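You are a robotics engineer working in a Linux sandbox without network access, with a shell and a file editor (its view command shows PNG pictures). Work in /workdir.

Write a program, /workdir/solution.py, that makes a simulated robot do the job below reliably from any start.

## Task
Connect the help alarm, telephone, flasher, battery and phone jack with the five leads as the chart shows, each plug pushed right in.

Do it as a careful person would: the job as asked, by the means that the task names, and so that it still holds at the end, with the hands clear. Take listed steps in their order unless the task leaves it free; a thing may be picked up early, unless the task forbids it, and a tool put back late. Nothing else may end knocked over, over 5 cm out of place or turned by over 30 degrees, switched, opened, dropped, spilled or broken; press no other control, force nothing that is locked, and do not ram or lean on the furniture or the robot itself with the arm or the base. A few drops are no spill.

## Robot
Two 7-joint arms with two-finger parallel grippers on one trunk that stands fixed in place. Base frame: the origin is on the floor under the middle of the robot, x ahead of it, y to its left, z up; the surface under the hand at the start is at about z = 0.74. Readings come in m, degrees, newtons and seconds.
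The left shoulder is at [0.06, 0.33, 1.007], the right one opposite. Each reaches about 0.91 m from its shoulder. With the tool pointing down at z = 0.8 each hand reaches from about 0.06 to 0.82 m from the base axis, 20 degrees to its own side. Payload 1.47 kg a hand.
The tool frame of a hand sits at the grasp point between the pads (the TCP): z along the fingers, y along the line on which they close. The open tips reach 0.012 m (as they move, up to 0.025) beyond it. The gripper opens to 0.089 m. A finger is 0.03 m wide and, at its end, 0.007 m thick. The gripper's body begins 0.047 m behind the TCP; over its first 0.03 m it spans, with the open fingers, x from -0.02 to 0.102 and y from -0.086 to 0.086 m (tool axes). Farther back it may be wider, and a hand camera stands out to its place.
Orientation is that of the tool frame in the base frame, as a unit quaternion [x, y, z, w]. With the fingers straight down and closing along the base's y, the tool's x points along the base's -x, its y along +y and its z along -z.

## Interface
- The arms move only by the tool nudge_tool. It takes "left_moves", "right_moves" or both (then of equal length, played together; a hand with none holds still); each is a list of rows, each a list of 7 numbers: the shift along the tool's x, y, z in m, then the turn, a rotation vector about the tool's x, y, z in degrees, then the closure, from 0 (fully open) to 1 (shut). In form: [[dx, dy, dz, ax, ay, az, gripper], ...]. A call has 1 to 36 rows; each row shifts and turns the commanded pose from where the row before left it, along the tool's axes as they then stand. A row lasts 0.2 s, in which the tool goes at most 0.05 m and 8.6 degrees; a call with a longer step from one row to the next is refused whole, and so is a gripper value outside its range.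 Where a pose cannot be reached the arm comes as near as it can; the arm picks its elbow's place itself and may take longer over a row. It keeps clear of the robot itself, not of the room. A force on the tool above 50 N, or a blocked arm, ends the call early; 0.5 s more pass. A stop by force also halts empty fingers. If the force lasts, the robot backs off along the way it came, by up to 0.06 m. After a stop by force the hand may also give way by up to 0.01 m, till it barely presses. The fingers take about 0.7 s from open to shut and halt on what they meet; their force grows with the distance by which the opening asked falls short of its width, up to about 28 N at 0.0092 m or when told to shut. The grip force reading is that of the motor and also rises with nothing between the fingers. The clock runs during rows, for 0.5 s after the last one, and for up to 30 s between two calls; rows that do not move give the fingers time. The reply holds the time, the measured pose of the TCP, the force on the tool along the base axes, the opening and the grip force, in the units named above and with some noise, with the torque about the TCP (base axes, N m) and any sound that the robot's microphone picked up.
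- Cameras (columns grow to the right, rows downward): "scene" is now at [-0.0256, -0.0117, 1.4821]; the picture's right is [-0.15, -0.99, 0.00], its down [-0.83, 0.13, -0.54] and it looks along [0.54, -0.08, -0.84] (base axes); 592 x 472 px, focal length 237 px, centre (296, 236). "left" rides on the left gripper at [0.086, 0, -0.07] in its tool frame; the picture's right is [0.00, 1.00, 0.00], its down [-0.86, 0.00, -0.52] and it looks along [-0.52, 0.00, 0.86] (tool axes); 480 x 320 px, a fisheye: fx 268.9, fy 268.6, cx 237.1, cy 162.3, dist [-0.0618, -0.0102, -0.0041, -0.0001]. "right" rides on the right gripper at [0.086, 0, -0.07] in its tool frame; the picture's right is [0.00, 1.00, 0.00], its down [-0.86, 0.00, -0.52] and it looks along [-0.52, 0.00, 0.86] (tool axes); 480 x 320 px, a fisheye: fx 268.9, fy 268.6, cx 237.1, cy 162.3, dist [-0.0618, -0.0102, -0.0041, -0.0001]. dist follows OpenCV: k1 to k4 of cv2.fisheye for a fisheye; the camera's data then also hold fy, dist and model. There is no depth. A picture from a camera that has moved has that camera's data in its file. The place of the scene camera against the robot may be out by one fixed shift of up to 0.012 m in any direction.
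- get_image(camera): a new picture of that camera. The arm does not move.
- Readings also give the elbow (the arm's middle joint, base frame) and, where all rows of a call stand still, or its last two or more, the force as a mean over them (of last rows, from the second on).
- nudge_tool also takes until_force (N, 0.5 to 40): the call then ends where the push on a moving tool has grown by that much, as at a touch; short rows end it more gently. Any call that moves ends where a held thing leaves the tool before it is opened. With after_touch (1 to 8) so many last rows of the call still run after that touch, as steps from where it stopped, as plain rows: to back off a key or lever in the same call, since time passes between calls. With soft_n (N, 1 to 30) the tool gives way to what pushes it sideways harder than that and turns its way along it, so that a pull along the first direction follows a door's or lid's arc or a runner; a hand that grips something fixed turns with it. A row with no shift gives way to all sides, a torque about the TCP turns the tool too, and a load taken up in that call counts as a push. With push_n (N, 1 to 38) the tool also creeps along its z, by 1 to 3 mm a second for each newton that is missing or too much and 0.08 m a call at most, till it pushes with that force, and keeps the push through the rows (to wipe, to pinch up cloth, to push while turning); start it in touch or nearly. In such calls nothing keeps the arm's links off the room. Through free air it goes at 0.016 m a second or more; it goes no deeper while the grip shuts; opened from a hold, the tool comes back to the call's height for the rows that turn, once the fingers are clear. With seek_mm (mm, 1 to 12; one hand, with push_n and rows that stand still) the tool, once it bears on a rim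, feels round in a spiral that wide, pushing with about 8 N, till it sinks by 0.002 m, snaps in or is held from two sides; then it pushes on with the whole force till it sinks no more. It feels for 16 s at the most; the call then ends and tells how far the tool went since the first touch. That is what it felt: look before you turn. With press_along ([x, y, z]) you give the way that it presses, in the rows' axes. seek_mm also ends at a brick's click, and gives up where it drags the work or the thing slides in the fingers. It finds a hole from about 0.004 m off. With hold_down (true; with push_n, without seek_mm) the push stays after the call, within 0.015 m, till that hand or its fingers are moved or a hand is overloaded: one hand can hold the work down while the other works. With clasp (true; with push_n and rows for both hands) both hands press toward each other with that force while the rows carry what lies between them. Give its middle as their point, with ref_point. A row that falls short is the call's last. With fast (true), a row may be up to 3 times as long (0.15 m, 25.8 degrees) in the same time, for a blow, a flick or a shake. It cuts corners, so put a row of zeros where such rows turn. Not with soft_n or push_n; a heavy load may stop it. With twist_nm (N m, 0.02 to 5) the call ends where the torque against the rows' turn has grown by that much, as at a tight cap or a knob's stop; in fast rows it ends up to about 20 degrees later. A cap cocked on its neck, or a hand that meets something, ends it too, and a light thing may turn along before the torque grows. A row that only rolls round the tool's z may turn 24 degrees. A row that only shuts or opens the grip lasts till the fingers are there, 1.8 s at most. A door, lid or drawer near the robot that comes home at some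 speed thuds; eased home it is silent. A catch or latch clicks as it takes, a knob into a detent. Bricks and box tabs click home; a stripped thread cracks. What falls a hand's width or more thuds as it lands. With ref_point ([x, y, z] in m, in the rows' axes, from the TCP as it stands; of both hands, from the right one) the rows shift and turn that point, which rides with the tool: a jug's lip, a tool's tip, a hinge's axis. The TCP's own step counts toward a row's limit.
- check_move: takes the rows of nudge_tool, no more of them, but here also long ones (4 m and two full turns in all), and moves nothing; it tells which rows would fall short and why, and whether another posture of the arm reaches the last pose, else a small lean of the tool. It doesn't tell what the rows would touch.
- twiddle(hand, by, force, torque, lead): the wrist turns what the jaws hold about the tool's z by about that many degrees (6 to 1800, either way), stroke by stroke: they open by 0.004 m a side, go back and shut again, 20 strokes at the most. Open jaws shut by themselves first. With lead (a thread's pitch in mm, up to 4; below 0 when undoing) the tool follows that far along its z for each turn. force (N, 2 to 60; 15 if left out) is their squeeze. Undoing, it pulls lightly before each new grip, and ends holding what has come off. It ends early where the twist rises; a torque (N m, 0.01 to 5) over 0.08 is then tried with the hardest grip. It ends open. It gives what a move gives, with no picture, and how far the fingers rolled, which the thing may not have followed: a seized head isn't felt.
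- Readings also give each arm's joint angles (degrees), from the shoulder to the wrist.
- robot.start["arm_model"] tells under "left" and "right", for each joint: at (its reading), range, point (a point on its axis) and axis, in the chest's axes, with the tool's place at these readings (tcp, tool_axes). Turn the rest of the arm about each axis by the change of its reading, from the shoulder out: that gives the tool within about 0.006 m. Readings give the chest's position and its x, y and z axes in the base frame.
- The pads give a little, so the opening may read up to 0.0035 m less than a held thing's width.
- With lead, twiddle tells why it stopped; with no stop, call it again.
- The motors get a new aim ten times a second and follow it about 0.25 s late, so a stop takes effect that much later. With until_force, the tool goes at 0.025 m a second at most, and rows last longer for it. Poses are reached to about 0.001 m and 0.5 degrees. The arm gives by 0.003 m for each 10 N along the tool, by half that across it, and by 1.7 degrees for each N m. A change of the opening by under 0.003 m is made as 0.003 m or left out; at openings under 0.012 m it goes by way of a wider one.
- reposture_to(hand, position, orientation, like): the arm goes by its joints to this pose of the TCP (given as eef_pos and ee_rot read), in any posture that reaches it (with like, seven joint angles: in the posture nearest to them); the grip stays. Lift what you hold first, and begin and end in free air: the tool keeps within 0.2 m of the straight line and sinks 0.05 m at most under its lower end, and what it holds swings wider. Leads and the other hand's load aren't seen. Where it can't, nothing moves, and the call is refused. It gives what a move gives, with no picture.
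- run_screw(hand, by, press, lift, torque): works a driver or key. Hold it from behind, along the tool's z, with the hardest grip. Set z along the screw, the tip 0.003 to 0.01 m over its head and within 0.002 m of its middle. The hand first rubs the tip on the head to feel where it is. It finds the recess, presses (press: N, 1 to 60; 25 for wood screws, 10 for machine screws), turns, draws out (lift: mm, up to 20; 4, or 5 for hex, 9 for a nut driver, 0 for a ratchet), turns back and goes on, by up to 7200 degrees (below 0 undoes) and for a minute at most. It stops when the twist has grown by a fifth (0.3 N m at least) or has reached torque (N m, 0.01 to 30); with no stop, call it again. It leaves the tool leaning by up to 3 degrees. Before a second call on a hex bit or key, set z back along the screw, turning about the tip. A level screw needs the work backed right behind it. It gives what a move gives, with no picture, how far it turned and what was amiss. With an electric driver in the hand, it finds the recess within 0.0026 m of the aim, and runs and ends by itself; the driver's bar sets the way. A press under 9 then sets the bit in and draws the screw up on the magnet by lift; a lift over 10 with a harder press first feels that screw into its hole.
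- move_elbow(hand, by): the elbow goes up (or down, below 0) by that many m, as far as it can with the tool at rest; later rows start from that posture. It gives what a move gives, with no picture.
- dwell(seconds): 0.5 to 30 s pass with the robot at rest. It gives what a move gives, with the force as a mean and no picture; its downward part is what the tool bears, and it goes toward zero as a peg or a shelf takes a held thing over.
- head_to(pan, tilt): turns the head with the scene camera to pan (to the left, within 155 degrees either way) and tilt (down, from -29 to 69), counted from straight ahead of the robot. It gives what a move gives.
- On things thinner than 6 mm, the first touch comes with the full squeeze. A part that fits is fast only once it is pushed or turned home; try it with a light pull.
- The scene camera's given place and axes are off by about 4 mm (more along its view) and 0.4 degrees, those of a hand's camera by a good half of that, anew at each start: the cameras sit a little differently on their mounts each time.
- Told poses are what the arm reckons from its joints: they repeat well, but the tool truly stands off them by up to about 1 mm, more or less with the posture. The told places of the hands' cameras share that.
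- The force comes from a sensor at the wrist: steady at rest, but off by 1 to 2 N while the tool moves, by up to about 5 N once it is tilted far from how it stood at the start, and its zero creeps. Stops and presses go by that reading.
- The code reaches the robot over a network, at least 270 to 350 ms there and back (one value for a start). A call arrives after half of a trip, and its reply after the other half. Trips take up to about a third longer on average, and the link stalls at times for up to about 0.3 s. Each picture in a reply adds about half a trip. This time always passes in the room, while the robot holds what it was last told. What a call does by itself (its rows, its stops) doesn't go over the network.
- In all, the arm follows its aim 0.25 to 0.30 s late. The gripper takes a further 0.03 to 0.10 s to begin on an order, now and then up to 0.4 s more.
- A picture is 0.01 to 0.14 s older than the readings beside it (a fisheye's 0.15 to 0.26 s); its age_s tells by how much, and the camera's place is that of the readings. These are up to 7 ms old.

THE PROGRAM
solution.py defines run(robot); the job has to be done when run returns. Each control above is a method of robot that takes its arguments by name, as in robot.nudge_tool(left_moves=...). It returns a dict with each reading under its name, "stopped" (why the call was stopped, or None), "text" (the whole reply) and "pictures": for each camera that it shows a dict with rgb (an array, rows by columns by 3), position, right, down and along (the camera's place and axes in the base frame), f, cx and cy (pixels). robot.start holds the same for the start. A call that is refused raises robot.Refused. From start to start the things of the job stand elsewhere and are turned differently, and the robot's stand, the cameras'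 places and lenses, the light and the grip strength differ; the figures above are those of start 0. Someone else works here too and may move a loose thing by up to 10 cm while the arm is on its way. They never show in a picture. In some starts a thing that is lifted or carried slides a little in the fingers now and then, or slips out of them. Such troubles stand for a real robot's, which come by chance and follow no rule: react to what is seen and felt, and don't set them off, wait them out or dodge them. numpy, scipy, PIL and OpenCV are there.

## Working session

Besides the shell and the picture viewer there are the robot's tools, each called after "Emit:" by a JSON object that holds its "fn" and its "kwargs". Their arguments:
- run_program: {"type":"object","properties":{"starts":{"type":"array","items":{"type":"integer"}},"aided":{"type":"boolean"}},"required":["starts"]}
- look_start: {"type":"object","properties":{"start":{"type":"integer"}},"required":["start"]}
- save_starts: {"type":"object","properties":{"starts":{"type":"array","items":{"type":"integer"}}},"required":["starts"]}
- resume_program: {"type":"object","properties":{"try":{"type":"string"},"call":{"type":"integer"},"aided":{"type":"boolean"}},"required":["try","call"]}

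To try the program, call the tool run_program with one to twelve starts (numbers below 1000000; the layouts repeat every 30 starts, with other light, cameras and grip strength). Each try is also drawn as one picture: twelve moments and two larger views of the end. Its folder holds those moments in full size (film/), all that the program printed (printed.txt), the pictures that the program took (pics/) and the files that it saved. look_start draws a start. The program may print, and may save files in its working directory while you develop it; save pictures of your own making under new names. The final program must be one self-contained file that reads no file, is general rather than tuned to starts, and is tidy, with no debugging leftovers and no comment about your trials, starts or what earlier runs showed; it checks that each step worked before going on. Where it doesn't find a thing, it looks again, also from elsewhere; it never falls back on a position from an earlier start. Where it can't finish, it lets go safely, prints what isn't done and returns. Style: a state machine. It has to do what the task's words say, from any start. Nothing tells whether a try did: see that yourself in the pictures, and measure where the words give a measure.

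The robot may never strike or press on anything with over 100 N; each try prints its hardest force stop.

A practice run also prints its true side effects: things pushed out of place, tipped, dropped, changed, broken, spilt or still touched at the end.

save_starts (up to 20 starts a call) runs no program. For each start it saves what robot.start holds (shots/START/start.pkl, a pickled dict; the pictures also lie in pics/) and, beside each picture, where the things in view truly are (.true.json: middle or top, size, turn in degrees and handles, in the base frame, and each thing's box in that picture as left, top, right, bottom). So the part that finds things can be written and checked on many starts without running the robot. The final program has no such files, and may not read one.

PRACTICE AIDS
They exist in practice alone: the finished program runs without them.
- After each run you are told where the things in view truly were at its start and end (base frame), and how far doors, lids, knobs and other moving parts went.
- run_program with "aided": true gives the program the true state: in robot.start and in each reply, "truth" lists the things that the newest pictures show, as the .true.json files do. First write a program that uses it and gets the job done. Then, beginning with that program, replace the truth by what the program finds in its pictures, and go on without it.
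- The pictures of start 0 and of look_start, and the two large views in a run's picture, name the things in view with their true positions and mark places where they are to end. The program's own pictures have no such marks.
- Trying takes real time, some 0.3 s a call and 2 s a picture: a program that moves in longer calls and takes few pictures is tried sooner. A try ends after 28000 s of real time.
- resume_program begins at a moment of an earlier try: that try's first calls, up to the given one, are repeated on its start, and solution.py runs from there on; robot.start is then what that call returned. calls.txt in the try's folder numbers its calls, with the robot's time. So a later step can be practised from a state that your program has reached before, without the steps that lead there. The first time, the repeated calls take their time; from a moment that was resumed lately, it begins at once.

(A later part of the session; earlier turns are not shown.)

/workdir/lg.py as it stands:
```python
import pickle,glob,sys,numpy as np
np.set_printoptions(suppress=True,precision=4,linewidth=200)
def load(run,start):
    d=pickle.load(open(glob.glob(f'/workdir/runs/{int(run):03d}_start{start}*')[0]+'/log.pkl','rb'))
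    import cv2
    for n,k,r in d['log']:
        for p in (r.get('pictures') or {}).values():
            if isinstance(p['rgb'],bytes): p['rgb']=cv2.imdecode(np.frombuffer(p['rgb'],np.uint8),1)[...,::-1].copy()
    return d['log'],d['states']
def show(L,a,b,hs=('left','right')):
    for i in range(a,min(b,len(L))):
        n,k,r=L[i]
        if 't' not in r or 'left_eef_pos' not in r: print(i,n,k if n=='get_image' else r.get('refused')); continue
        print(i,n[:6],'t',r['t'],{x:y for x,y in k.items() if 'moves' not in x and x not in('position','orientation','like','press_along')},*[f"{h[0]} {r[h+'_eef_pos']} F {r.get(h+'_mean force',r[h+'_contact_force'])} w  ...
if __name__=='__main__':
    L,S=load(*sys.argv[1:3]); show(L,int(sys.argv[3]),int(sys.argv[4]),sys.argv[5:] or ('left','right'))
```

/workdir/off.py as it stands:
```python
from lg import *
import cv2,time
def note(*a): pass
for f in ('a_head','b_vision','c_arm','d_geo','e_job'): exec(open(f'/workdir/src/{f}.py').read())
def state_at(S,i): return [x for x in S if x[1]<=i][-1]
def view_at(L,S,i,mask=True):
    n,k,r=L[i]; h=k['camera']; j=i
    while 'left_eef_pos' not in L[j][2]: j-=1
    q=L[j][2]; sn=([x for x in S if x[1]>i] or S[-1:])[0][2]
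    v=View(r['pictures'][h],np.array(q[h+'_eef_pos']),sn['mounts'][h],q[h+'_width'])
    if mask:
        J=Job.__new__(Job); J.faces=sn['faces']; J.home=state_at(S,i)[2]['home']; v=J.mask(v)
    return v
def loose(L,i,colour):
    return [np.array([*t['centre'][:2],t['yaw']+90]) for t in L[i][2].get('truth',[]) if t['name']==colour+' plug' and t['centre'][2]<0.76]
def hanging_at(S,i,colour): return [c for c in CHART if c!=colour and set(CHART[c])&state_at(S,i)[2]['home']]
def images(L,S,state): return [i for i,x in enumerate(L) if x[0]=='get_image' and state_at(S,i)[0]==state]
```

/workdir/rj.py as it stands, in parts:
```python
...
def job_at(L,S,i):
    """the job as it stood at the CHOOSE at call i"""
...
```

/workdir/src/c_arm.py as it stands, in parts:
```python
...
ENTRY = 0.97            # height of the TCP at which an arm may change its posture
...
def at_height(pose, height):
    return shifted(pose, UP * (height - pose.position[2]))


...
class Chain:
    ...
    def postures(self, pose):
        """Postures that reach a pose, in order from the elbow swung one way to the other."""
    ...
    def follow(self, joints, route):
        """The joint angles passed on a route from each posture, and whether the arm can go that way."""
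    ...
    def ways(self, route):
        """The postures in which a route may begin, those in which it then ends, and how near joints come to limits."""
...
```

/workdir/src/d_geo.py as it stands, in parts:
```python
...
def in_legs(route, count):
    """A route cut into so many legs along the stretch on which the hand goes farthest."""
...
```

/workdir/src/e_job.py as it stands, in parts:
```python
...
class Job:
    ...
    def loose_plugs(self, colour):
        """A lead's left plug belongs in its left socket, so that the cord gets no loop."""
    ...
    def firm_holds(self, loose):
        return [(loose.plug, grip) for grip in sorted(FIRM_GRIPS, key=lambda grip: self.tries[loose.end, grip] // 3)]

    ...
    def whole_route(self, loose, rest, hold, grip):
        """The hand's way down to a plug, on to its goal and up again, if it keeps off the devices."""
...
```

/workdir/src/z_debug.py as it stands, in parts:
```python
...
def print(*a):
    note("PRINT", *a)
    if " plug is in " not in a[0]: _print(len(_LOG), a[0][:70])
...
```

View /workdir/v/a.png

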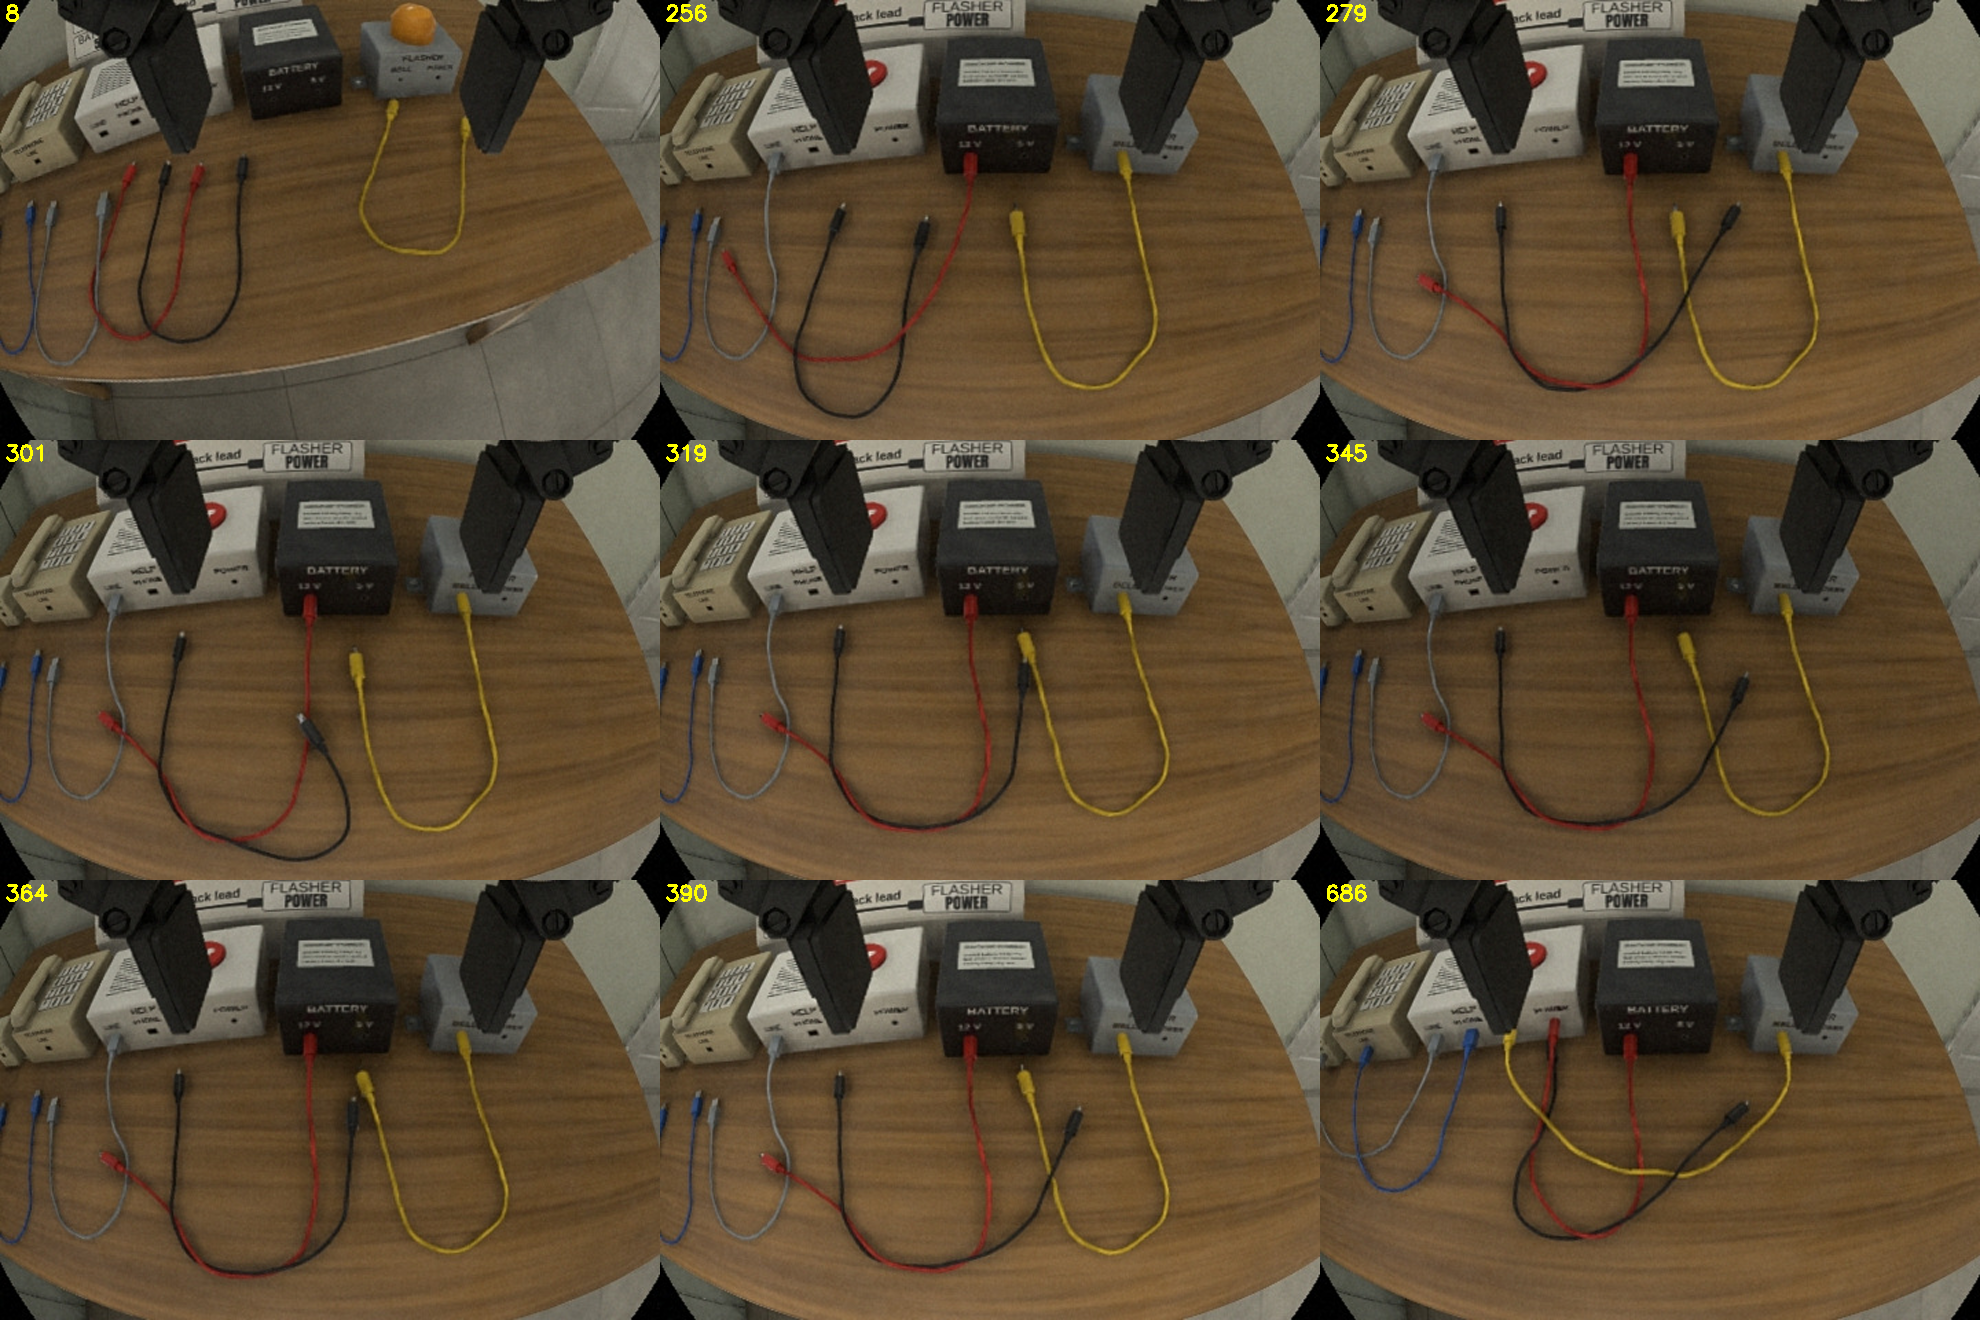

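```bash
cd /workdir; cat src/c_arm.py; cat rj.py ev22.py
```

```text
# --------------------------------------------------------------------------- the arms

Pose = namedtuple("Pose", "position axes")

FULL_OPENING = 0.089
ENTRY = 0.97            # height of the TCP at which an arm may change its posture
OVER = 0.92             # height of the TCP at which a hand passes over everything on the table
MOST_STRAIN = 0.030     # how far a pressing hand may lag behind its aim
LOWEST_WRIST = 0.93
LOWEST_ELBOW = 1.02
ELBOW_IN = 0.125        # an elbow stays this far from the middle
ELBOW_OUT = 0.62        # and this near to it
ELBOW_LEFT = 0.51       # nor does it go further left of the row's middle; there is a wall
HAND_OUT = {1: (0.46, 0.40, 0.33), -1: (0.60, 0.50, 0.40)}      # how far aside of that middle a hand may wait
JOINT_ROOM = np.array([10, 10, 10, 5, 10, 10, 13])      # degrees kept from each joint's limits
MOST_SWING = 1.2        # radians that a joint may turn while the elbow swings round a resting hand
ELBOW, WRIST = 3, 5     # among the joints
ELBOW_UP_JOINTS = np.radians([0, -15, 0, 135, 0, 45, 0])

# The middles of the gripper's body, the camera and the wrist in the tool frame; those of two arms stay so far apart.
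CORE = np.vstack([lattice([0], [-0.02, 0.02], [-0.07, -0.10]), (0.07, 0, -0.085),
                  lattice([0], [0], span(-0.25, -0.10, 0.015))])
CORES_APART = 0.086
FOREARMS_APART = 0.176


class Setback(Exception):
    """A step did not work out; the job goes on from a fresh look at the table."""


def tool_pose(position, yaw, pitch):
    """Fingers down and tipped forward by the pitch, with the camera behind them looking ahead."""
    axes = Rotation.from_euler("ZY", [yaw, 180 - pitch], degrees=True).as_matrix()
    return Pose(np.array(position, float), axes)


def shifted(pose, shift):
    return Pose(pose.position + shift, pose.axes)


def turned(pose, centre, spin):
    turn = Rotation.from_rotvec(spin, degrees=True).as_matrix()
    return Pose(centre + turn @ (pose.position - centre), turn @ pose.axes)


def at_height(pose, height):
    return shifted(pose, UP * (height - pose.position[2]))


def trace(poses, shift, turn):
    """The poses after the first along straight stretches, at most a shift and a turn apart."""
    steps = []
    for start, end in zip(poses, poses[1:]):
        way = end.position - start.position
        spin = Rotation.from_matrix(end.axes @ start.axes.T).as_rotvec()
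        count = int(np.ceil(max(np.linalg.norm(way) / shift, np.degrees(np.linalg.norm(spin)) / turn, 1e-6)))
        steps += [Pose(start.position + way * part, Rotation.from_rotvec(spin * part).as_matrix() @ start.axes)
                  for part in np.arange(1, count + 1) / count]
    return steps


def hand_core(pose):
    return pose.position + CORE @ pose.axes.T


def keep_apart(first, second, least=CORES_APART):
    return np.linalg.norm(first[:, None] - second, axis=2).min() > least


def arms_pass(first, second):
    """Whether two arms stay clear of each other, given the points that their forearms and hands pass."""
    return keep_apart(first[0], second[0], FOREARMS_APART) and keep_apart(np.vstack(first), np.vstack(second))


class Chain:
    """An arm's kinematics, for many postures at once (rows of joint angles in radians)."""

    def __init__(self, model, chest, side):
        self.zero, self.limits = np.radians(model["at"]), np.radians(model["range"])
        self.points, self.tcp = np.array(model["point"]) + chest, np.array(model["tcp"]) + chest
        self.axes = np.array(model["axis"]) / np.linalg.norm(model["axis"], axis=1, keepdims=True)
        self.tool, self.side = np.array(model["tool_axes"]).T, side
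        self.row = np.array([0.0, -0.11, 0.0])      # until the row is found, the wall is taken to be near

    def forward(self, joints):
        """The tool's position and axes, the Jacobian and the places of the joints."""
        turn, shift = np.tile(np.eye(3), (len(joints), 1, 1)), np.zeros((len(joints), 3))
        points, axes = [], []
        for point, axis, angles in zip(self.points, self.axes, (joints - self.zero).T):
            points.append(turn @ point + shift)
            axes.append(turn @ axis)
            turn = turn @ Rotation.from_rotvec(angles[:, None] * axis).as_matrix()
            shift = points[-1] - turn @ point
        position = turn @ self.tcp + shift
        jacobian = np.stack([np.hstack([np.cross(a, position - p), a]) for a, p in zip(axes, points)], -1)
        return position, turn @ self.tool, jacobian, points

    def solve(self, joints, pose, rounds=2):
        """The nearest postures that reach a pose, as the arm itself would come to them."""
        for _ in range(rounds):
            position, axes, jacobian, _ = self.forward(joints)
            spin = Rotation.from_matrix(pose.axes @ axes.transpose(0, 2, 1)).as_rotvec()
            error = np.hstack([pose.position - position, spin])[..., None]
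            across = jacobian.transpose(0, 2, 1)
            change = (across @ np.linalg.solve(jacobian @ across + 2e-5 * np.eye(6), error))[..., 0]
            joints = joints + change / np.maximum(1, np.abs(change).max(1, keepdims=True) / 0.4)
        return joints

    def postures(self, pose):
        """Postures that reach a pose, in order from the elbow swung one way to the other."""
        reach = pose.position - self.points[0]
        joints = ELBOW_UP_JOINTS[None] - np.arctan2(reach[1], reach[0]) * np.eye(7)[0]
        position, axes, _, _ = self.forward(joints)
        joints[0, 6] -= Rotation.from_matrix(axes[0].T @ pose.axes).as_rotvec()[2]
        for step in trace([Pose(position[0], self.forward(joints)[1][0]), pose], 0.06, 15):
            joints = self.solve(joints, step)
        found, joints, way = [joints[0]], np.repeat(joints, 2, 0), np.outer([1, -1], np.eye(7)[0])
        for _ in range(20):
            free = np.linalg.svd(self.forward(joints)[2])[2][:, -1]
            way = free * np.sign((free * way).sum(1, keepdims=True))
            joints = self.solve(joints + 0.16 * way, pose)
            found = [joints[0], *found, joints[1]]
        return np.array(found)

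    def follow(self, joints, route):
        """The joint angles passed on a route from each posture, and whether the arm can go that way."""
        passed, able = [], np.ones(len(joints), bool)
        for pose in [route[0]] + trace(route, 0.04, 12):
            joints = self.solve(joints, pose)
            position, _, _, points = self.forward(joints)
            elbow, out = points[ELBOW], self.side * points[ELBOW][:, 1]
            able &= (np.linalg.norm(position - pose.position, axis=1) < 0.001) \
                & (elbow[:, 2] > LOWEST_ELBOW) & (points[WRIST][:, 2] > LOWEST_WRIST) \
                & (ELBOW_IN < out) & (out < ELBOW_OUT) & (local(self.row, elbow)[:, 1] < ELBOW_LEFT)
            passed.append(joints)
        return np.array(passed), able

    def swept(self, joints, route):
        """Points that the middle of the forearm passes on a route from a posture, and those of the hand."""
        position, axes, _, points = self.forward(self.follow(joints[None], route)[0][:, 0])
        return np.vstack(np.linspace(points[ELBOW], points[WRIST], 16)), \
            np.vstack([hand_core(pose) for pose in map(Pose, position, axes)])

    def room(self, passed):
        """How many degrees each joint keeps from its limits."""
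        return np.degrees(np.minimum(passed - self.limits[:, 0], self.limits[:, 1] - passed).min(0))

    def ways(self, route):
        """The postures in which a route may begin, those in which it then ends, and how near joints come to limits."""
        passed, able = self.follow(self.postures(route[-1]), route[::-1])
        able[1:-1] &= able[:-2] & able[2:]
        passed[..., 6] -= 2 * np.pi * np.round((passed[..., 6].min(0) + passed[..., 6].max(0)) / (4 * np.pi))
        room = self.room(passed)
        cost = 3 * (ramp(room, 30, 0) ** 2).sum(1) + np.abs(np.linspace(-1, 1, len(able)))
        cost[~able | (room < JOINT_ROOM).any(1)] = np.inf
        return passed[-1], passed[0], cost

    def plan(self, *legs):
        """The best posture in which to begin each leg of a route, with the elbow swung between legs, and the cost."""
        firsts, ends, total = self.ways(legs[0])
        chosen = [firsts]
        for firsts, lasts, cost in map(self.ways, legs[1:]):
            swing = np.abs(firsts[:, None] - ends).max(2)
            sums = total + np.where(swing < MOST_SWING, swing, np.inf)
            chosen, ends, total = [*(one[sums.argmin(1)] for one in chosen), firsts], lasts, cost + sums.min(1)
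        return *(one[total.argmin()] for one in chosen), total.min()


class Rig:
    """The robot, with the newest readings that it gave and whether it has heard a plug snap in."""

    def __init__(self, robot):
        self.robot, self.readings, self.snapped = robot, robot.start, False
        self.left, self.right = Arm(self, "left"), Arm(self, "right")
        self.arms = (self.left, self.right)

    def call(self, control, **arguments):
        try:
            reply = getattr(self.robot, control)(**arguments)
        except self.robot.Refused as refusal:
            raise Setback(f"{control} was refused: {refusal}") from refusal
        if "left_eef_pos" in reply:
            self.readings = reply
        self.snapped |= "snap" in str(reply.get("heard", ""))
        return reply

    def play(self, rows, **options):
        """Run rows for one or both arms, in as many calls as they take, or until one is stopped."""
        length = max(len(own) for own in rows.values())
        rows = {arm: own + [arm.still()] * (length - len(own)) for arm, own in rows.items()}
        for first in range(0, length, 36):
            reply = self.call("nudge_tool", **options,
                              **{f"{arm.name}_moves": own[first:first + 36] for arm, own in rows.items()})
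            if reply["stopped"]:
                break
        return reply

    def in_turn(self):
        """The arms in the order in which they can go back to their own sides."""
        return sorted(self.arms, key=lambda arm: arm.side * arm.pose.position[1])

    def other(self, arm):
        return self.right if arm is self.left else self.left


class Arm:
    """One arm with its gripper and camera."""

    def __init__(self, rig, name):
        self.rig, self.name, self.side = rig, name, 1 if name == "left" else -1
        self.chain = Chain(rig.readings["arm_model"][name], np.array(rig.readings["chest position"]), self.side)
        self.closure, self.strain = 0.0, np.zeros(3)
        self.mount, self.mount_score = CAMERA_PLACE, 0.0

    def reading(self, key):
        return np.array(self.rig.readings[f"{self.name}_{key}"], float)

    @property
    def pose(self):
        return Pose(self.reading("eef_pos"), Rotation.from_quat(self.reading("ee_rot")).as_matrix())

    @property
    def joints(self):
        return np.radians(self.reading("joint angles"))

    @property
    def opening(self):
        return float(self.reading("width"))

    @property
    def force(self):
        return self.reading("mean force" if f"{self.name}_mean force" in self.rig.readings else "contact_force")

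    @property
    def torque(self):
        return self.reading("wrist_torque")

    def still(self):
        return [0.0] * 6 + [self.closure]

    def rows(self, waypoints, step=0.04):
        poses = [self.pose] + trace([self.pose, *waypoints], step, 8)
        return [[*map(float, a.axes.T @ (b.position - a.position)),
                 *map(float, Rotation.from_matrix(a.axes.T @ b.axes).as_rotvec(degrees=True)), self.closure]
                for a, b in zip(poses, poses[1:])]

    def move(self, *waypoints, step=0.04, **options):
        """Go through the waypoints and come to rest, or stop early on the way."""
        return self.rig.play({self: self.rows(waypoints, step) + [self.still()] * 2}, **options)

    def go(self, *waypoints, step=0.04, **options):
        """Like move, but the last waypoint has to be reached."""
        reply = self.move(*waypoints, step=step, **options)
        self.confirm(waypoints[-1], reply)

    def confirm(self, pose, reply):
        askew = Rotation.from_matrix(self.pose.axes.T @ pose.axes).magnitude()
        if reply["stopped"] or np.linalg.norm(self.pose.position - pose.position) > 0.006 or askew > 0.05:
            raise Setback(f"the {self.name} hand did not get where it was sent ({reply['stopped']})")

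    def nudge(self, shift, step=0.04, **options):
        return self.move(shifted(self.pose, shift), step=step, **options)

    def press(self, shift, step=0.004):
        """Shift the hand's aim against something; says whether the arm has strength to spare."""
        before = self.pose.position
        stopped = self.nudge(shift, step=step)["stopped"]
        self.strain = np.zeros(3) if stopped else self.strain + shift - (self.pose.position - before)
        return not stopped and np.linalg.norm(self.strain) < MOST_STRAIN

    def relax(self):
        if self.strain.any():
            self.nudge(-self.strain, step=0.008)
            self.strain = np.zeros(3)

    def give(self, force):
        """Roughly how far the hand yields to a force; it does so most by a swing about the shoulder."""
        out = (self.pose.position - self.chain.points[0]) * (1, 1, 0)
        soft = 0.57 * out / np.linalg.norm(out) + 0.82 * UP
        return 0.00025 * force + 0.0008 * soft * (soft @ force)

    def aim_fingers(self, opening):
        """Ask for an opening; the fingers go there during the next move."""
        self.closure = float(np.clip(1 - opening / FULL_OPENING, 0, 1))

    def set_fingers(self, opening):
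        self.aim_fingers(opening)
        self.rig.play({self: [self.still()] * 3})

    def can_follow(self, route):
        """Whether the arm can go along a route from its present posture."""
        passed, able = self.chain.follow(self.joints[None], [self.pose, *route])
        return able[0] and (self.chain.room(passed) > JOINT_ROOM - 3).all()

    def rise(self, **options):
        """Go up clear of the table, and towards the shoulder if the arm is stretched; says if nothing stopped it."""
        if self.pose.position[2] > ENTRY - 0.015:
            return True
        reach = (self.pose.position - self.chain.points[0]) * (1, 1, 0)
        back = reach * min(0, 0.62 / np.linalg.norm(reach) - 1)
        return not self.move(at_height(self.pose, max(self.pose.position[2], OVER - 0.03)),
                             at_height(shifted(self.pose, back), ENTRY), **options)["stopped"]

    def reposture(self, pose, joints):
        reply = self.rig.call("reposture_to", hand=self.name, position=pose.position.tolist(),
                              orientation=Rotation.from_matrix(pose.axes).as_quat().tolist(),
                              like=np.degrees(joints).tolist())
        self.confirm(pose, reply)

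    def enter(self, pose, joints):
        """Rise, then take up a pose in a planned posture."""
        self.rise()
        self.reposture(pose, joints)

    def swing_elbow(self, joints):
        """Go over to another posture in steps so small that the hand stays where it is."""
        pose = self.pose
        for _ in range(8):
            way = joints - self.joints
            if np.abs(way).max() < 0.06:
                break
            self.reposture(pose, self.joints + way * min(1, 0.25 / np.abs(way).max()))

    def retire(self):
        """Go back in front of the arm's own shoulder, if there is a way."""
        pose = tool_pose((0.38, self.side * 0.27, ENTRY + 0.06), 0, 0)
        with suppress(Setback):
            self.enter(pose, self.chain.plan([pose])[0])

    def look(self, calibrate=False):
        picture = self.rig.call("get_image", camera=self.name)["pictures"][self.name]
        if calibrate and self.opening > FULL_OPENING - 0.001:
            mount, score = camera_mount(picture)
            if score > self.mount_score:
                self.mount, self.mount_score = mount, score
        return View(picture, self.pose.position, self.mount, self.opening)

from off import *
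import types
def job_at(L,S,i):
    """the job as it stood at the CHOOSE at call i"""
    k=[n for n,x in enumerate(S) if x[0]=='choose' and x[1]==i][0]; sn=S[k][2]; a=S[k-1][1]
    J=Job(types.SimpleNamespace(start=L[0][2])); j=i-1
    while 'left_eef_pos' not in L[j][2]: j-=1
    J.rig.readings=L[j][2]; J.faces=sn['faces']; J.row=J.rig.left.chain.row=J.rig.right.chain.row=sn['row']
    J.home=set(sn['home']); J.pushed=set(J.home)
    J.idx=[n for n in range(a,i) if L[n][0]=='get_image']
    J.views=[view_at(L,S,n,False) for n in J.idx]
    J.locate_plugs(PLAIN_PLUG)
    return J
from rj import *
for a in sys.argv[1:]:
    r,s,cs=a.split(':'); L,S=load(r,s)
    for c in map(int,cs.split(',')):
        J=job_at(L,S,c); J.tries["flasher","POWER"]=6; t0=time.time(); J.choose(); t=J.task
        show=lambda t: print(s,c,t.colour,t.end[0][:5],t.arm.name[0],t.grip[:2],t.plug.round(3),t.rest,t.rest is not None and round(float(J.spring_back(t.loose,t.rest))),'%.0fs'%(time.time()-t0))
        show(t)
        if 0:
            try: J.detour(); show(J.task)
            except Setback as e: print(e)
```

```bash
cd /workdir; python3 lg.py 31 178 690 703 right | cut -c1-230; python3 lg.py 31 178 875 886 right | cut -c1-230; python3 - <<'E'
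from lg import *
import cv2
L,S=load('31','178')
idx=[i for i in range(len(L)) if 'right' in (L[i][2].get('pictures') or {}) and L[i][0]=='get_image']
def last(c): return max(i for i in idx if i<c)
ims=[]
for c in (693,710,779,829,857,877,926,1132,1291):
    i=last(c); im=cv2.cvtColor(L[i][2]['pictures']['right']['rgb'],cv2.COLOR_RGB2BGR)[::-1,::-1].copy(); im=cv2.resize(im,(660,440),interpolation=cv2.INTER_CUBIC); cv2.putText(im,str(i),(5,20),0,0.7,(0,255,255),2); ims.append(im)
cv2.imwrite('v/a.png',np.vstack([np.hstack(ims[i:i+3]) for i in range(0,len(ims),3)]))
E
```

```text
690 nudge_ t 1775.5 {} r [0.6609, -0.0429, 0.9] F [0.01, -0.49, 0.34] w 0.0544  
691 nudge_ t 1779.1 {'until_force': 4.0} r [0.661, -0.0423, 0.8408] F [-0.03, -0.7, 0.43] w 0.0544  
692 get_image {'camera': 'right'}
693 nudge_ t 1783.8 {'until_force': 5.0} r [0.6564, -0.0456, 0.7809] F [0.03, -0.94, 0.8] w 0.0176  
694 nudge_ t 1786.5 {'until_force': 4.0} r [0.6556, -0.0458, 0.7652] F [-0.1, -0.88, 0.91] w 0.0176  
695 nudge_ t 1788.2 {} r [0.6556, -0.0458, 0.7653] F [-0.36, -0.81, 0.78] w 0.0032  
696 nudge_ t 1789.7 {'until_force': 4.0} r [0.6537, -0.0462, 0.7701] F [-0.9, -1.0, 0.0] w 0.0032 stopped in row 2 (right hand): the force on the tool changed by as muc 
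697 nudge_ t 1791.4 {'until_force': 4.0} r [0.6544, -0.0463, 0.7817] F [0.9, -0.4, -0.7] w 0.0032 stopped in row 1 (right hand): the force on the tool changed by as muc 
698 nudge_ t 1793.2 {'until_force': 5.0} r [0.654, -0.0461, 0.7864] F [-0.3, -0.2, -0.6] w 0.0032 stopped in row 1 (right hand): the force on the tool changed by as muc 
699 nudge_ t 1794.8 {'until_force': 4.0} r [0.6529, -0.0465, 0.7776] F [-3.48, -2.15, 1.53] w 0.0032  
700 nudge_ t 1796.4 {'until_force': 3.0} r [0.6519, -0.0465, 0.7728] F [-4.4, -2.3, 1.7] w 0.0032 stopped in row 4 (right hand): the force on the tool changed by as muc 
701 nudge_ t 1799.1 {} r [0.6513, -0.0469, 0.7729] F [-0.22, -0.8, 0.55] w 0.0436  
702 nudge_ t 1808.5 {'until_force': 4.0} r [0.6222, -0.0609, 0.9701] F [-0.05, -0.88, 0.75] w 0.0436  
875 get_image {'camera': 'right'}
876 nudge_ t 2282.3 {'until_force': 5.0} r [0.6107, -0.1531, 0.7813] F [-0.34, -1.0, 0.68] w 0.0176  
877 nudge_ t 2285.0 {'until_force': 4.0} r [0.6109, -0.1528, 0.7658] F [-0.28, -1.06, 0.77] w 0.0176  
878 nudge_ t 2286.6 {} r [0.6107, -0.1526, 0.7656] F [-0.2, -1.21, 0.81] w 0.0032  
879 nudge_ t 2288.3 {'until_force': 4.0} r [0.6074, -0.1541, 0.7718] F [1.4, -0.1, 1.4] w 0.0032 stopped in row 2 (right hand): the force on the tool changed by as muc 
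880 nudge_ t 2291.0 {'until_force': 4.0} r [0.6075, -0.1529, 0.8086] F [1.8, -0.6, -0.3] w 0.0032 stopped in row 2 (right hand): the force on the tool changed by as muc 
881 nudge_ t 2292.9 {'until_force': 5.0} r [0.6089, -0.1528, 0.8138] F [2.7, -0.1, -0.6] w 0.0032 stopped in row 2 (right hand): the force on the tool changed by as muc 
882 nudge_ t 2295.5 {'until_force': 4.0} r [0.6078, -0.1533, 0.7792] F [-1.0, -1.13, 0.95] w 0.0032  
883 nudge_ t 2297.8 {'until_force': 3.0} r [0.6093, -0.1529, 0.767] F [-0.15, -0.73, 1.39] w 0.0032  
884 nudge_ t 2299.6 {} r [0.6091, -0.153, 0.7667] F [-0.26, -1.11, 1.02] w 0.044  
885 nudge_ t 2309.0 {'until_force': 4.0} r [0.6087, -0.1531, 0.9697] F [-0.39, -1.09, 0.76] w 0.044  
```

View /workdir/v/a.png

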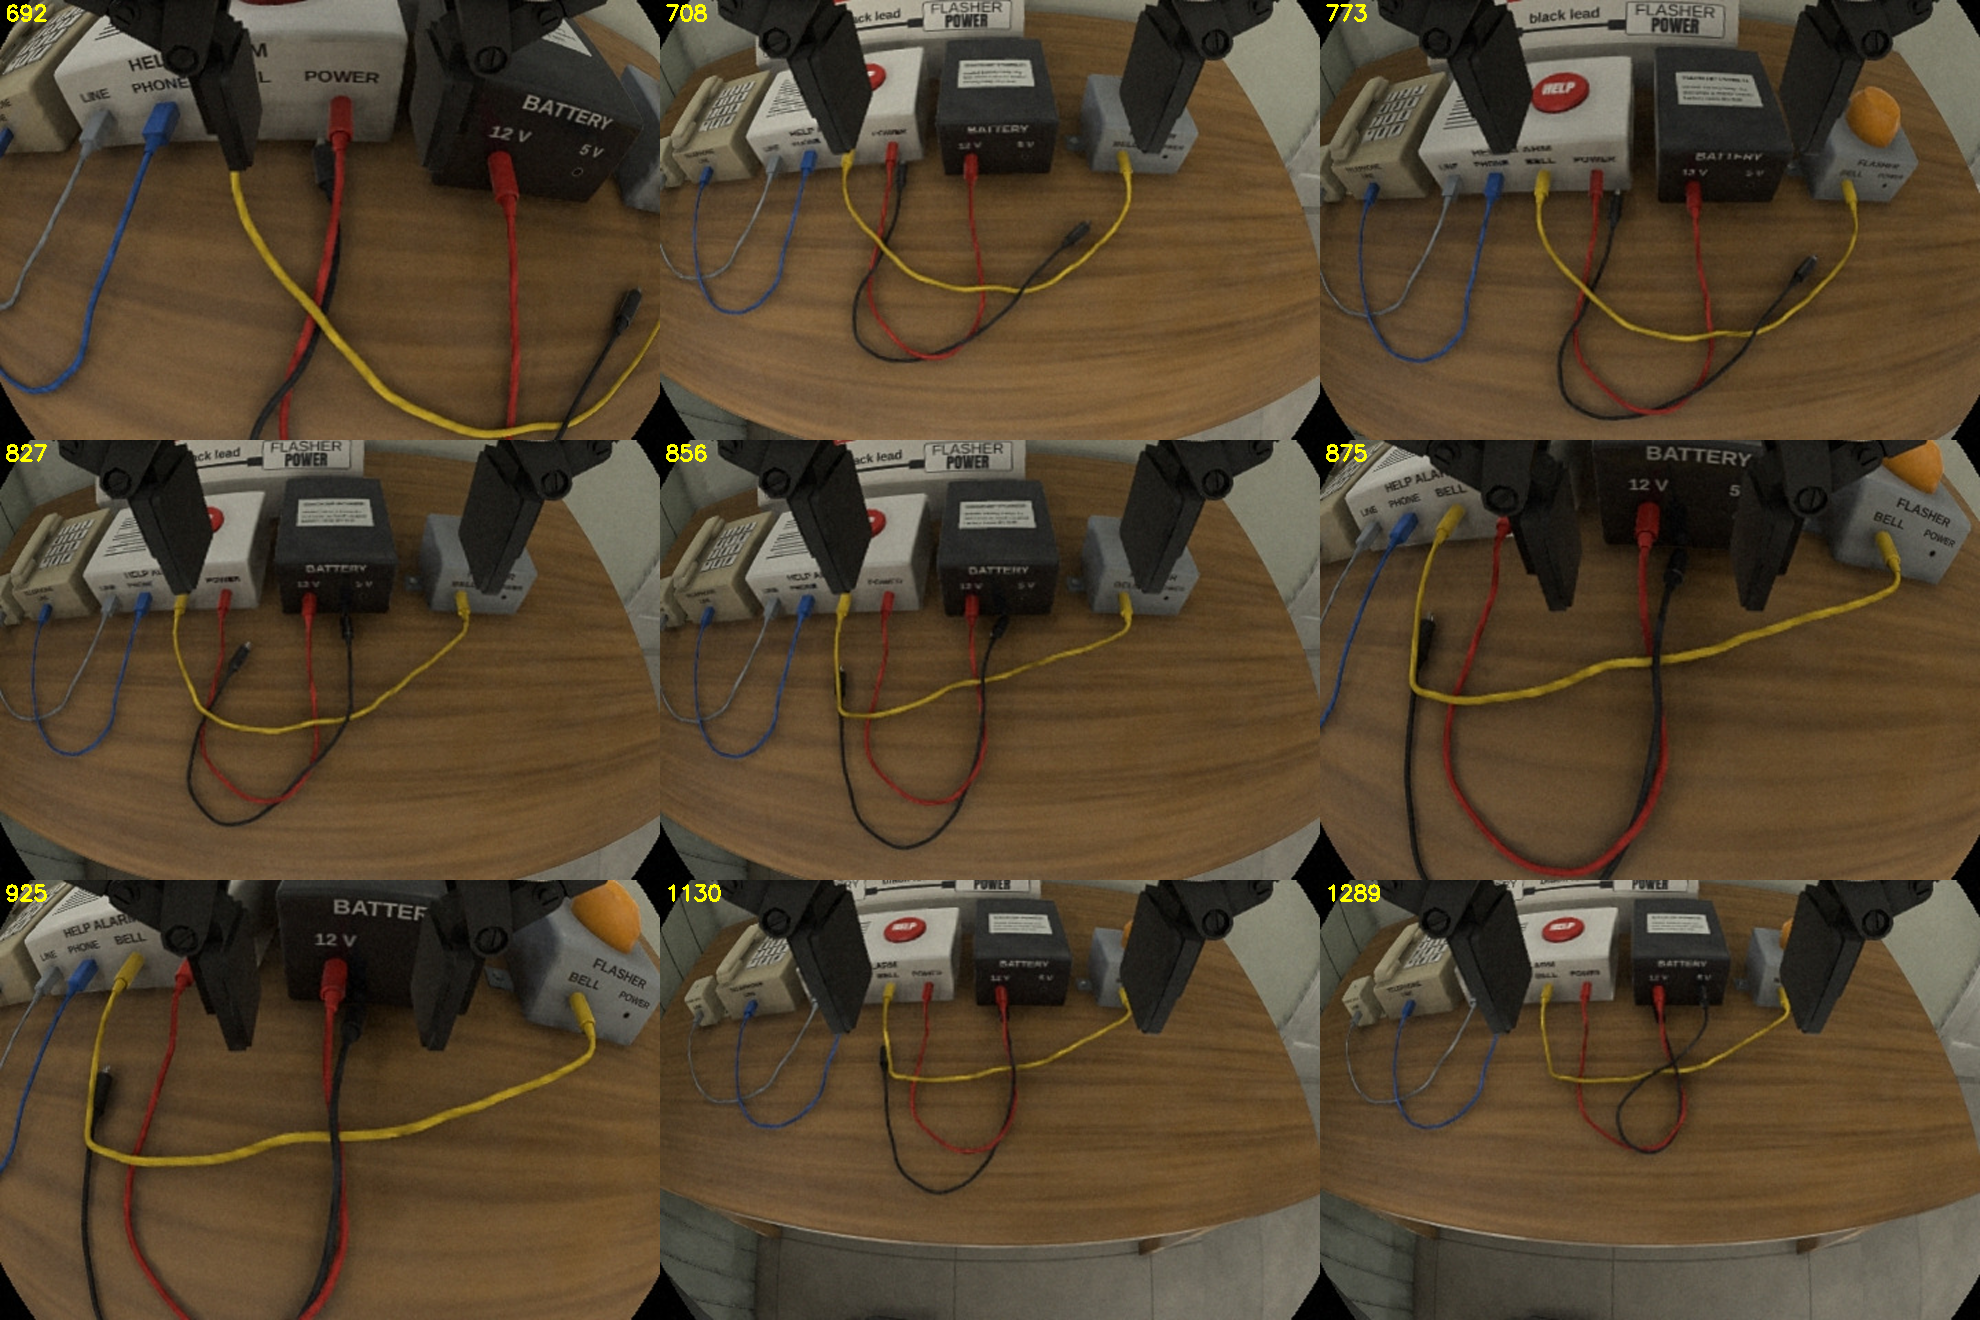

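```bash
cd /workdir; cat > ev29.py <<'E'
from rj import *
np.set_printoptions(linewidth=200,suppress=True,precision=3)
L,S=load('31','178')
J=job_at(L,S,280); arm=J.rig.right; ch=arm.chain
print(np.degrees(ch.limits).round().T, J.faces['flasher'], J.row)
loose=[l for l in J.loose_plugs('black') if l.end[0]=='flasher'][0]
print(loose)
for hold in J.firm_holds(loose):
    route=J.whole_route(loose,None,*hold)
    print(hold[1], route and len(route))
    if not route: continue
    full=[at_height(route[0],ENTRY),*route]
    for name,leg in [('all',full)]+list(enumerate(in_legs(full,3))):
        f,l,c=ch.ways(leg)
        print(' ',name,''.join('#' if np.isfinite(x) else '.' for x in c))
        if name!='all' and hold[1].pitch==7:
            for k in np.where(np.isfinite(c))[0][[0,-1]] if np.isfinite(c).any() else []: print('     ',k,np.degrees(f[k]).round(),np.degrees(l[k]).round())
    if hold[1].pitch==7:
        leg=in_legs(full,3)[2]
        passed,able=ch.follow(ch.postures(leg[-1]),leg[::-1])
        for k in range(0,41,2): print(k,able[k],np.degrees(passed[:,k].min(0)).round(),np.degrees(passed[:,k].max(0)).round())
E
OMP_NUM_THREADS=1 python3 ev29.py; python3 sbk.py 27 148 2>/dev/null| head -20; ls -d runs/*start148 runs/*start58 runs/*start88
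```

```text
[[-175. -116. -175.   -3. -175.  -95. -175.]
 [ 175.  118.  175.  181.  175.  178.  175.]] [ 0.766 -0.303 12.12 ] [ 0.69   0.048 12.147]
Loose(colour='black', end=('flasher', 'POWER'), plug=array([  0.687,  -0.228, -16.   ]), seat=array([ 0.759, -0.333, 12.12 ]))
Grip(pitch=7, along=0.0, gap=0.001, opening=0.031) 6
  all .........................................
  0 .....................###############.....
      21 [   3.   26.   10.   83.   -9.   65. -149.] [  -3.   37.   11.   93.  -11.   45. -160.]
      35 [ -37.   64.   92.   78.  -71.   93. -121.] [ -43.   76.   83.   87.  -81.   80. -130.]
  1 ......###..................###########...
      6 [ 55.  68. -74.  88.  69.  70. 159.] [ 48.  67. -73.  85.  69.  70. 146.]
      37 [ -44.   83.   90.   87.  -88.   86. -130.] [ -46.   84.   91.   84.  -88.   86. -144.]
  2 .....##########..........................
      5 [ 51.  81. -88.  84.  85.  83. 144.] [ 33.  76. -89.  60.  82.  91. 141.]
      14 [ 32.  46. -39.  88.  35.  51. 160.] [ 20.  51. -37.  63.  32.  68. 153.]
0 False [  30.   92. -117.   60.  110.  100. -225.] [  47.  104. -111.   85.  114.  106. -214.]
2 False [  32.   86. -106.   60.   99.   93. -227.] [  50.   96. -101.   84.  103.  100. -216.]
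4 True [  33.   80.  -95.   60.   88.   86. -228.] [  51.   87.  -90.   84.   92.   94. -216.]
6 True [  33.   73.  -83.   60.   76.   78. -228.] [  50.   80.  -79.   84.   81.   87. -216.]
8 True [  32.   67.  -73.   61.   65.   70. -226.] [  48.   73.  -68.   85.   70.   81. -214.]
10 True [  29.   59.  -62.   61.   54.   62. -223.] [  45.   67.  -57.   86.   59.   76. -211.]
12 True [  25.   52.  -51.   62.   43.   56. -219.] [  39.   62.  -46.   87.   48.   71. -206.]
14 True [  20.   46.  -39.   63.   32.   51. -214.] [  32.   57.  -34.   88.   36.   68. -200.]
16 True [  14.   42.  -27.   64.   22.   48. -208.] [  23.   54.  -23.   89.   25.   65. -194.]
18 True [   6.   39.  -14.   64.   12.   46. -201.] [  14.   52.  -11.   89.   13.   63. -188.]
20 True [  -2.   38.   -2.   65.    1.   45. -195.] [   4.   52.    0.   90.    2.   63. -181.]
22 True [ -11.   39.   10.   64.  -10.   45. -189.] [  -6.   52.   13.   90.   -9.   63. -175.]
24 True [ -20.   41.   23.   64.  -21.   47. -184.] [ -15.   54.   25.   89.  -19.   64. -169.]
26 True [ -29.   44.   35.   63.  -33.   50. -179.] [ -22.   57.   37.   88.  -30.   67. -162.]
28 True [ -36.   50.   46.   63.  -45.   55. -175.] [ -27.   62.   49.   87.  -40.   70. -156.]
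30 True [ -41.   57.   57.   62.  -56.   61. -172.] [ -31.   67.   61.   86.  -52.   75. -151.]
32 True [ -45.   65.   68.   61.  -68.   68. -169.] [ -33.   73.   72.   85.  -63.   80. -148.]
34 True [ -47.   73.   79.   60.  -79.   76. -167.] [ -35.   80.   84.   84.  -74.   86. -145.]
36 True [ -47.   80.   90.   60.  -90.   85. -166.] [ -35.   87.   95.   84.  -85.   92. -144.]
38 False [ -47.   86.  101.   60. -101.   92. -166.] [ -34.   96.  106.   84.  -97.   99. -145.]
40 False [ -44.   92.  111.   60. -112.   98. -167.] [ -31.  105.  117.   85. -108.  105. -147.]
Grip(pitch=2, along=0.0, gap=0.001, opening=0.031) 6
  all .........................................
  0 .....................##############......
  1 ...#####...................##########....
  2 ......#########..........................
Grip(pitch=13, along=0.0, gap=0.001, opening=0.031) 6
  all .........................................
  0 ....................#################....
  1 .......##.................############...
  2 .......#########.........................
runs/009_start58
runs/013_start88
runs/014_start88
runs/028_start148
```

```bash
cd /workdir; grep -h "JOINT_ROOM =" bak/*/c_arm.py bak/*/*.py 2>/dev/null | sort | uniq -c; python3 - <<'E'
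import glob,pickle,numpy as np
from lg import *
best=[]
for d in sorted(glob.glob('runs/0*_start*')):
    if not d.startswith(('runs/00','runs/010','runs/011','runs/012','runs/013','runs/031')): continue
    try: L,S=load(d[5:8],d.split('start')[1])
    except Exception as e: continue
    m=np.zeros(7); at=None
    for i,x in enumerate(L):
        r=x[2]
        if not isinstance(r,dict): continue
        for h in ('left','right'):
            j=r.get(h+'_joint angles')
            if j is not None:
                if abs(j[6])>m[6]: at=(i,x[0],h,str(r.get('stopped'))[:60])
                m=np.maximum(m,np.abs(j))
    if m[6]>160: print(d,m[6],at)
E
```

```text
     18 JOINT_ROOM = np.array([10, 10, 10, 5, 10, 10, 13])      # degrees kept from each joint's limits
runs/010_start34 160.9 (126, 'nudge_tool', 'left', 'None')
runs/011_start31 166.8 (218, 'nudge_tool', 'left', 'None')
runs/011_start34 167.2 (232, 'nudge_tool', 'right', 'None')
runs/031_start152 162.5 (407, 'nudge_tool', 'left', 'None')
runs/031_start164 164.8 (1121, 'nudge_tool', 'right', 'None')
runs/031_start169 165.6 (69, 'nudge_tool', 'right', 'None')
runs/031_start173 161.3 (398, 'reposture_to', 'left', 'None')
runs/031_start178 168.3 (864, 'nudge_tool', 'right', 'None')
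runs/031_start181 167.5 (492, 'nudge_tool', 'left', 'None')
runs/031_start218 164.2 (382, 'nudge_tool', 'left', 'None')
```

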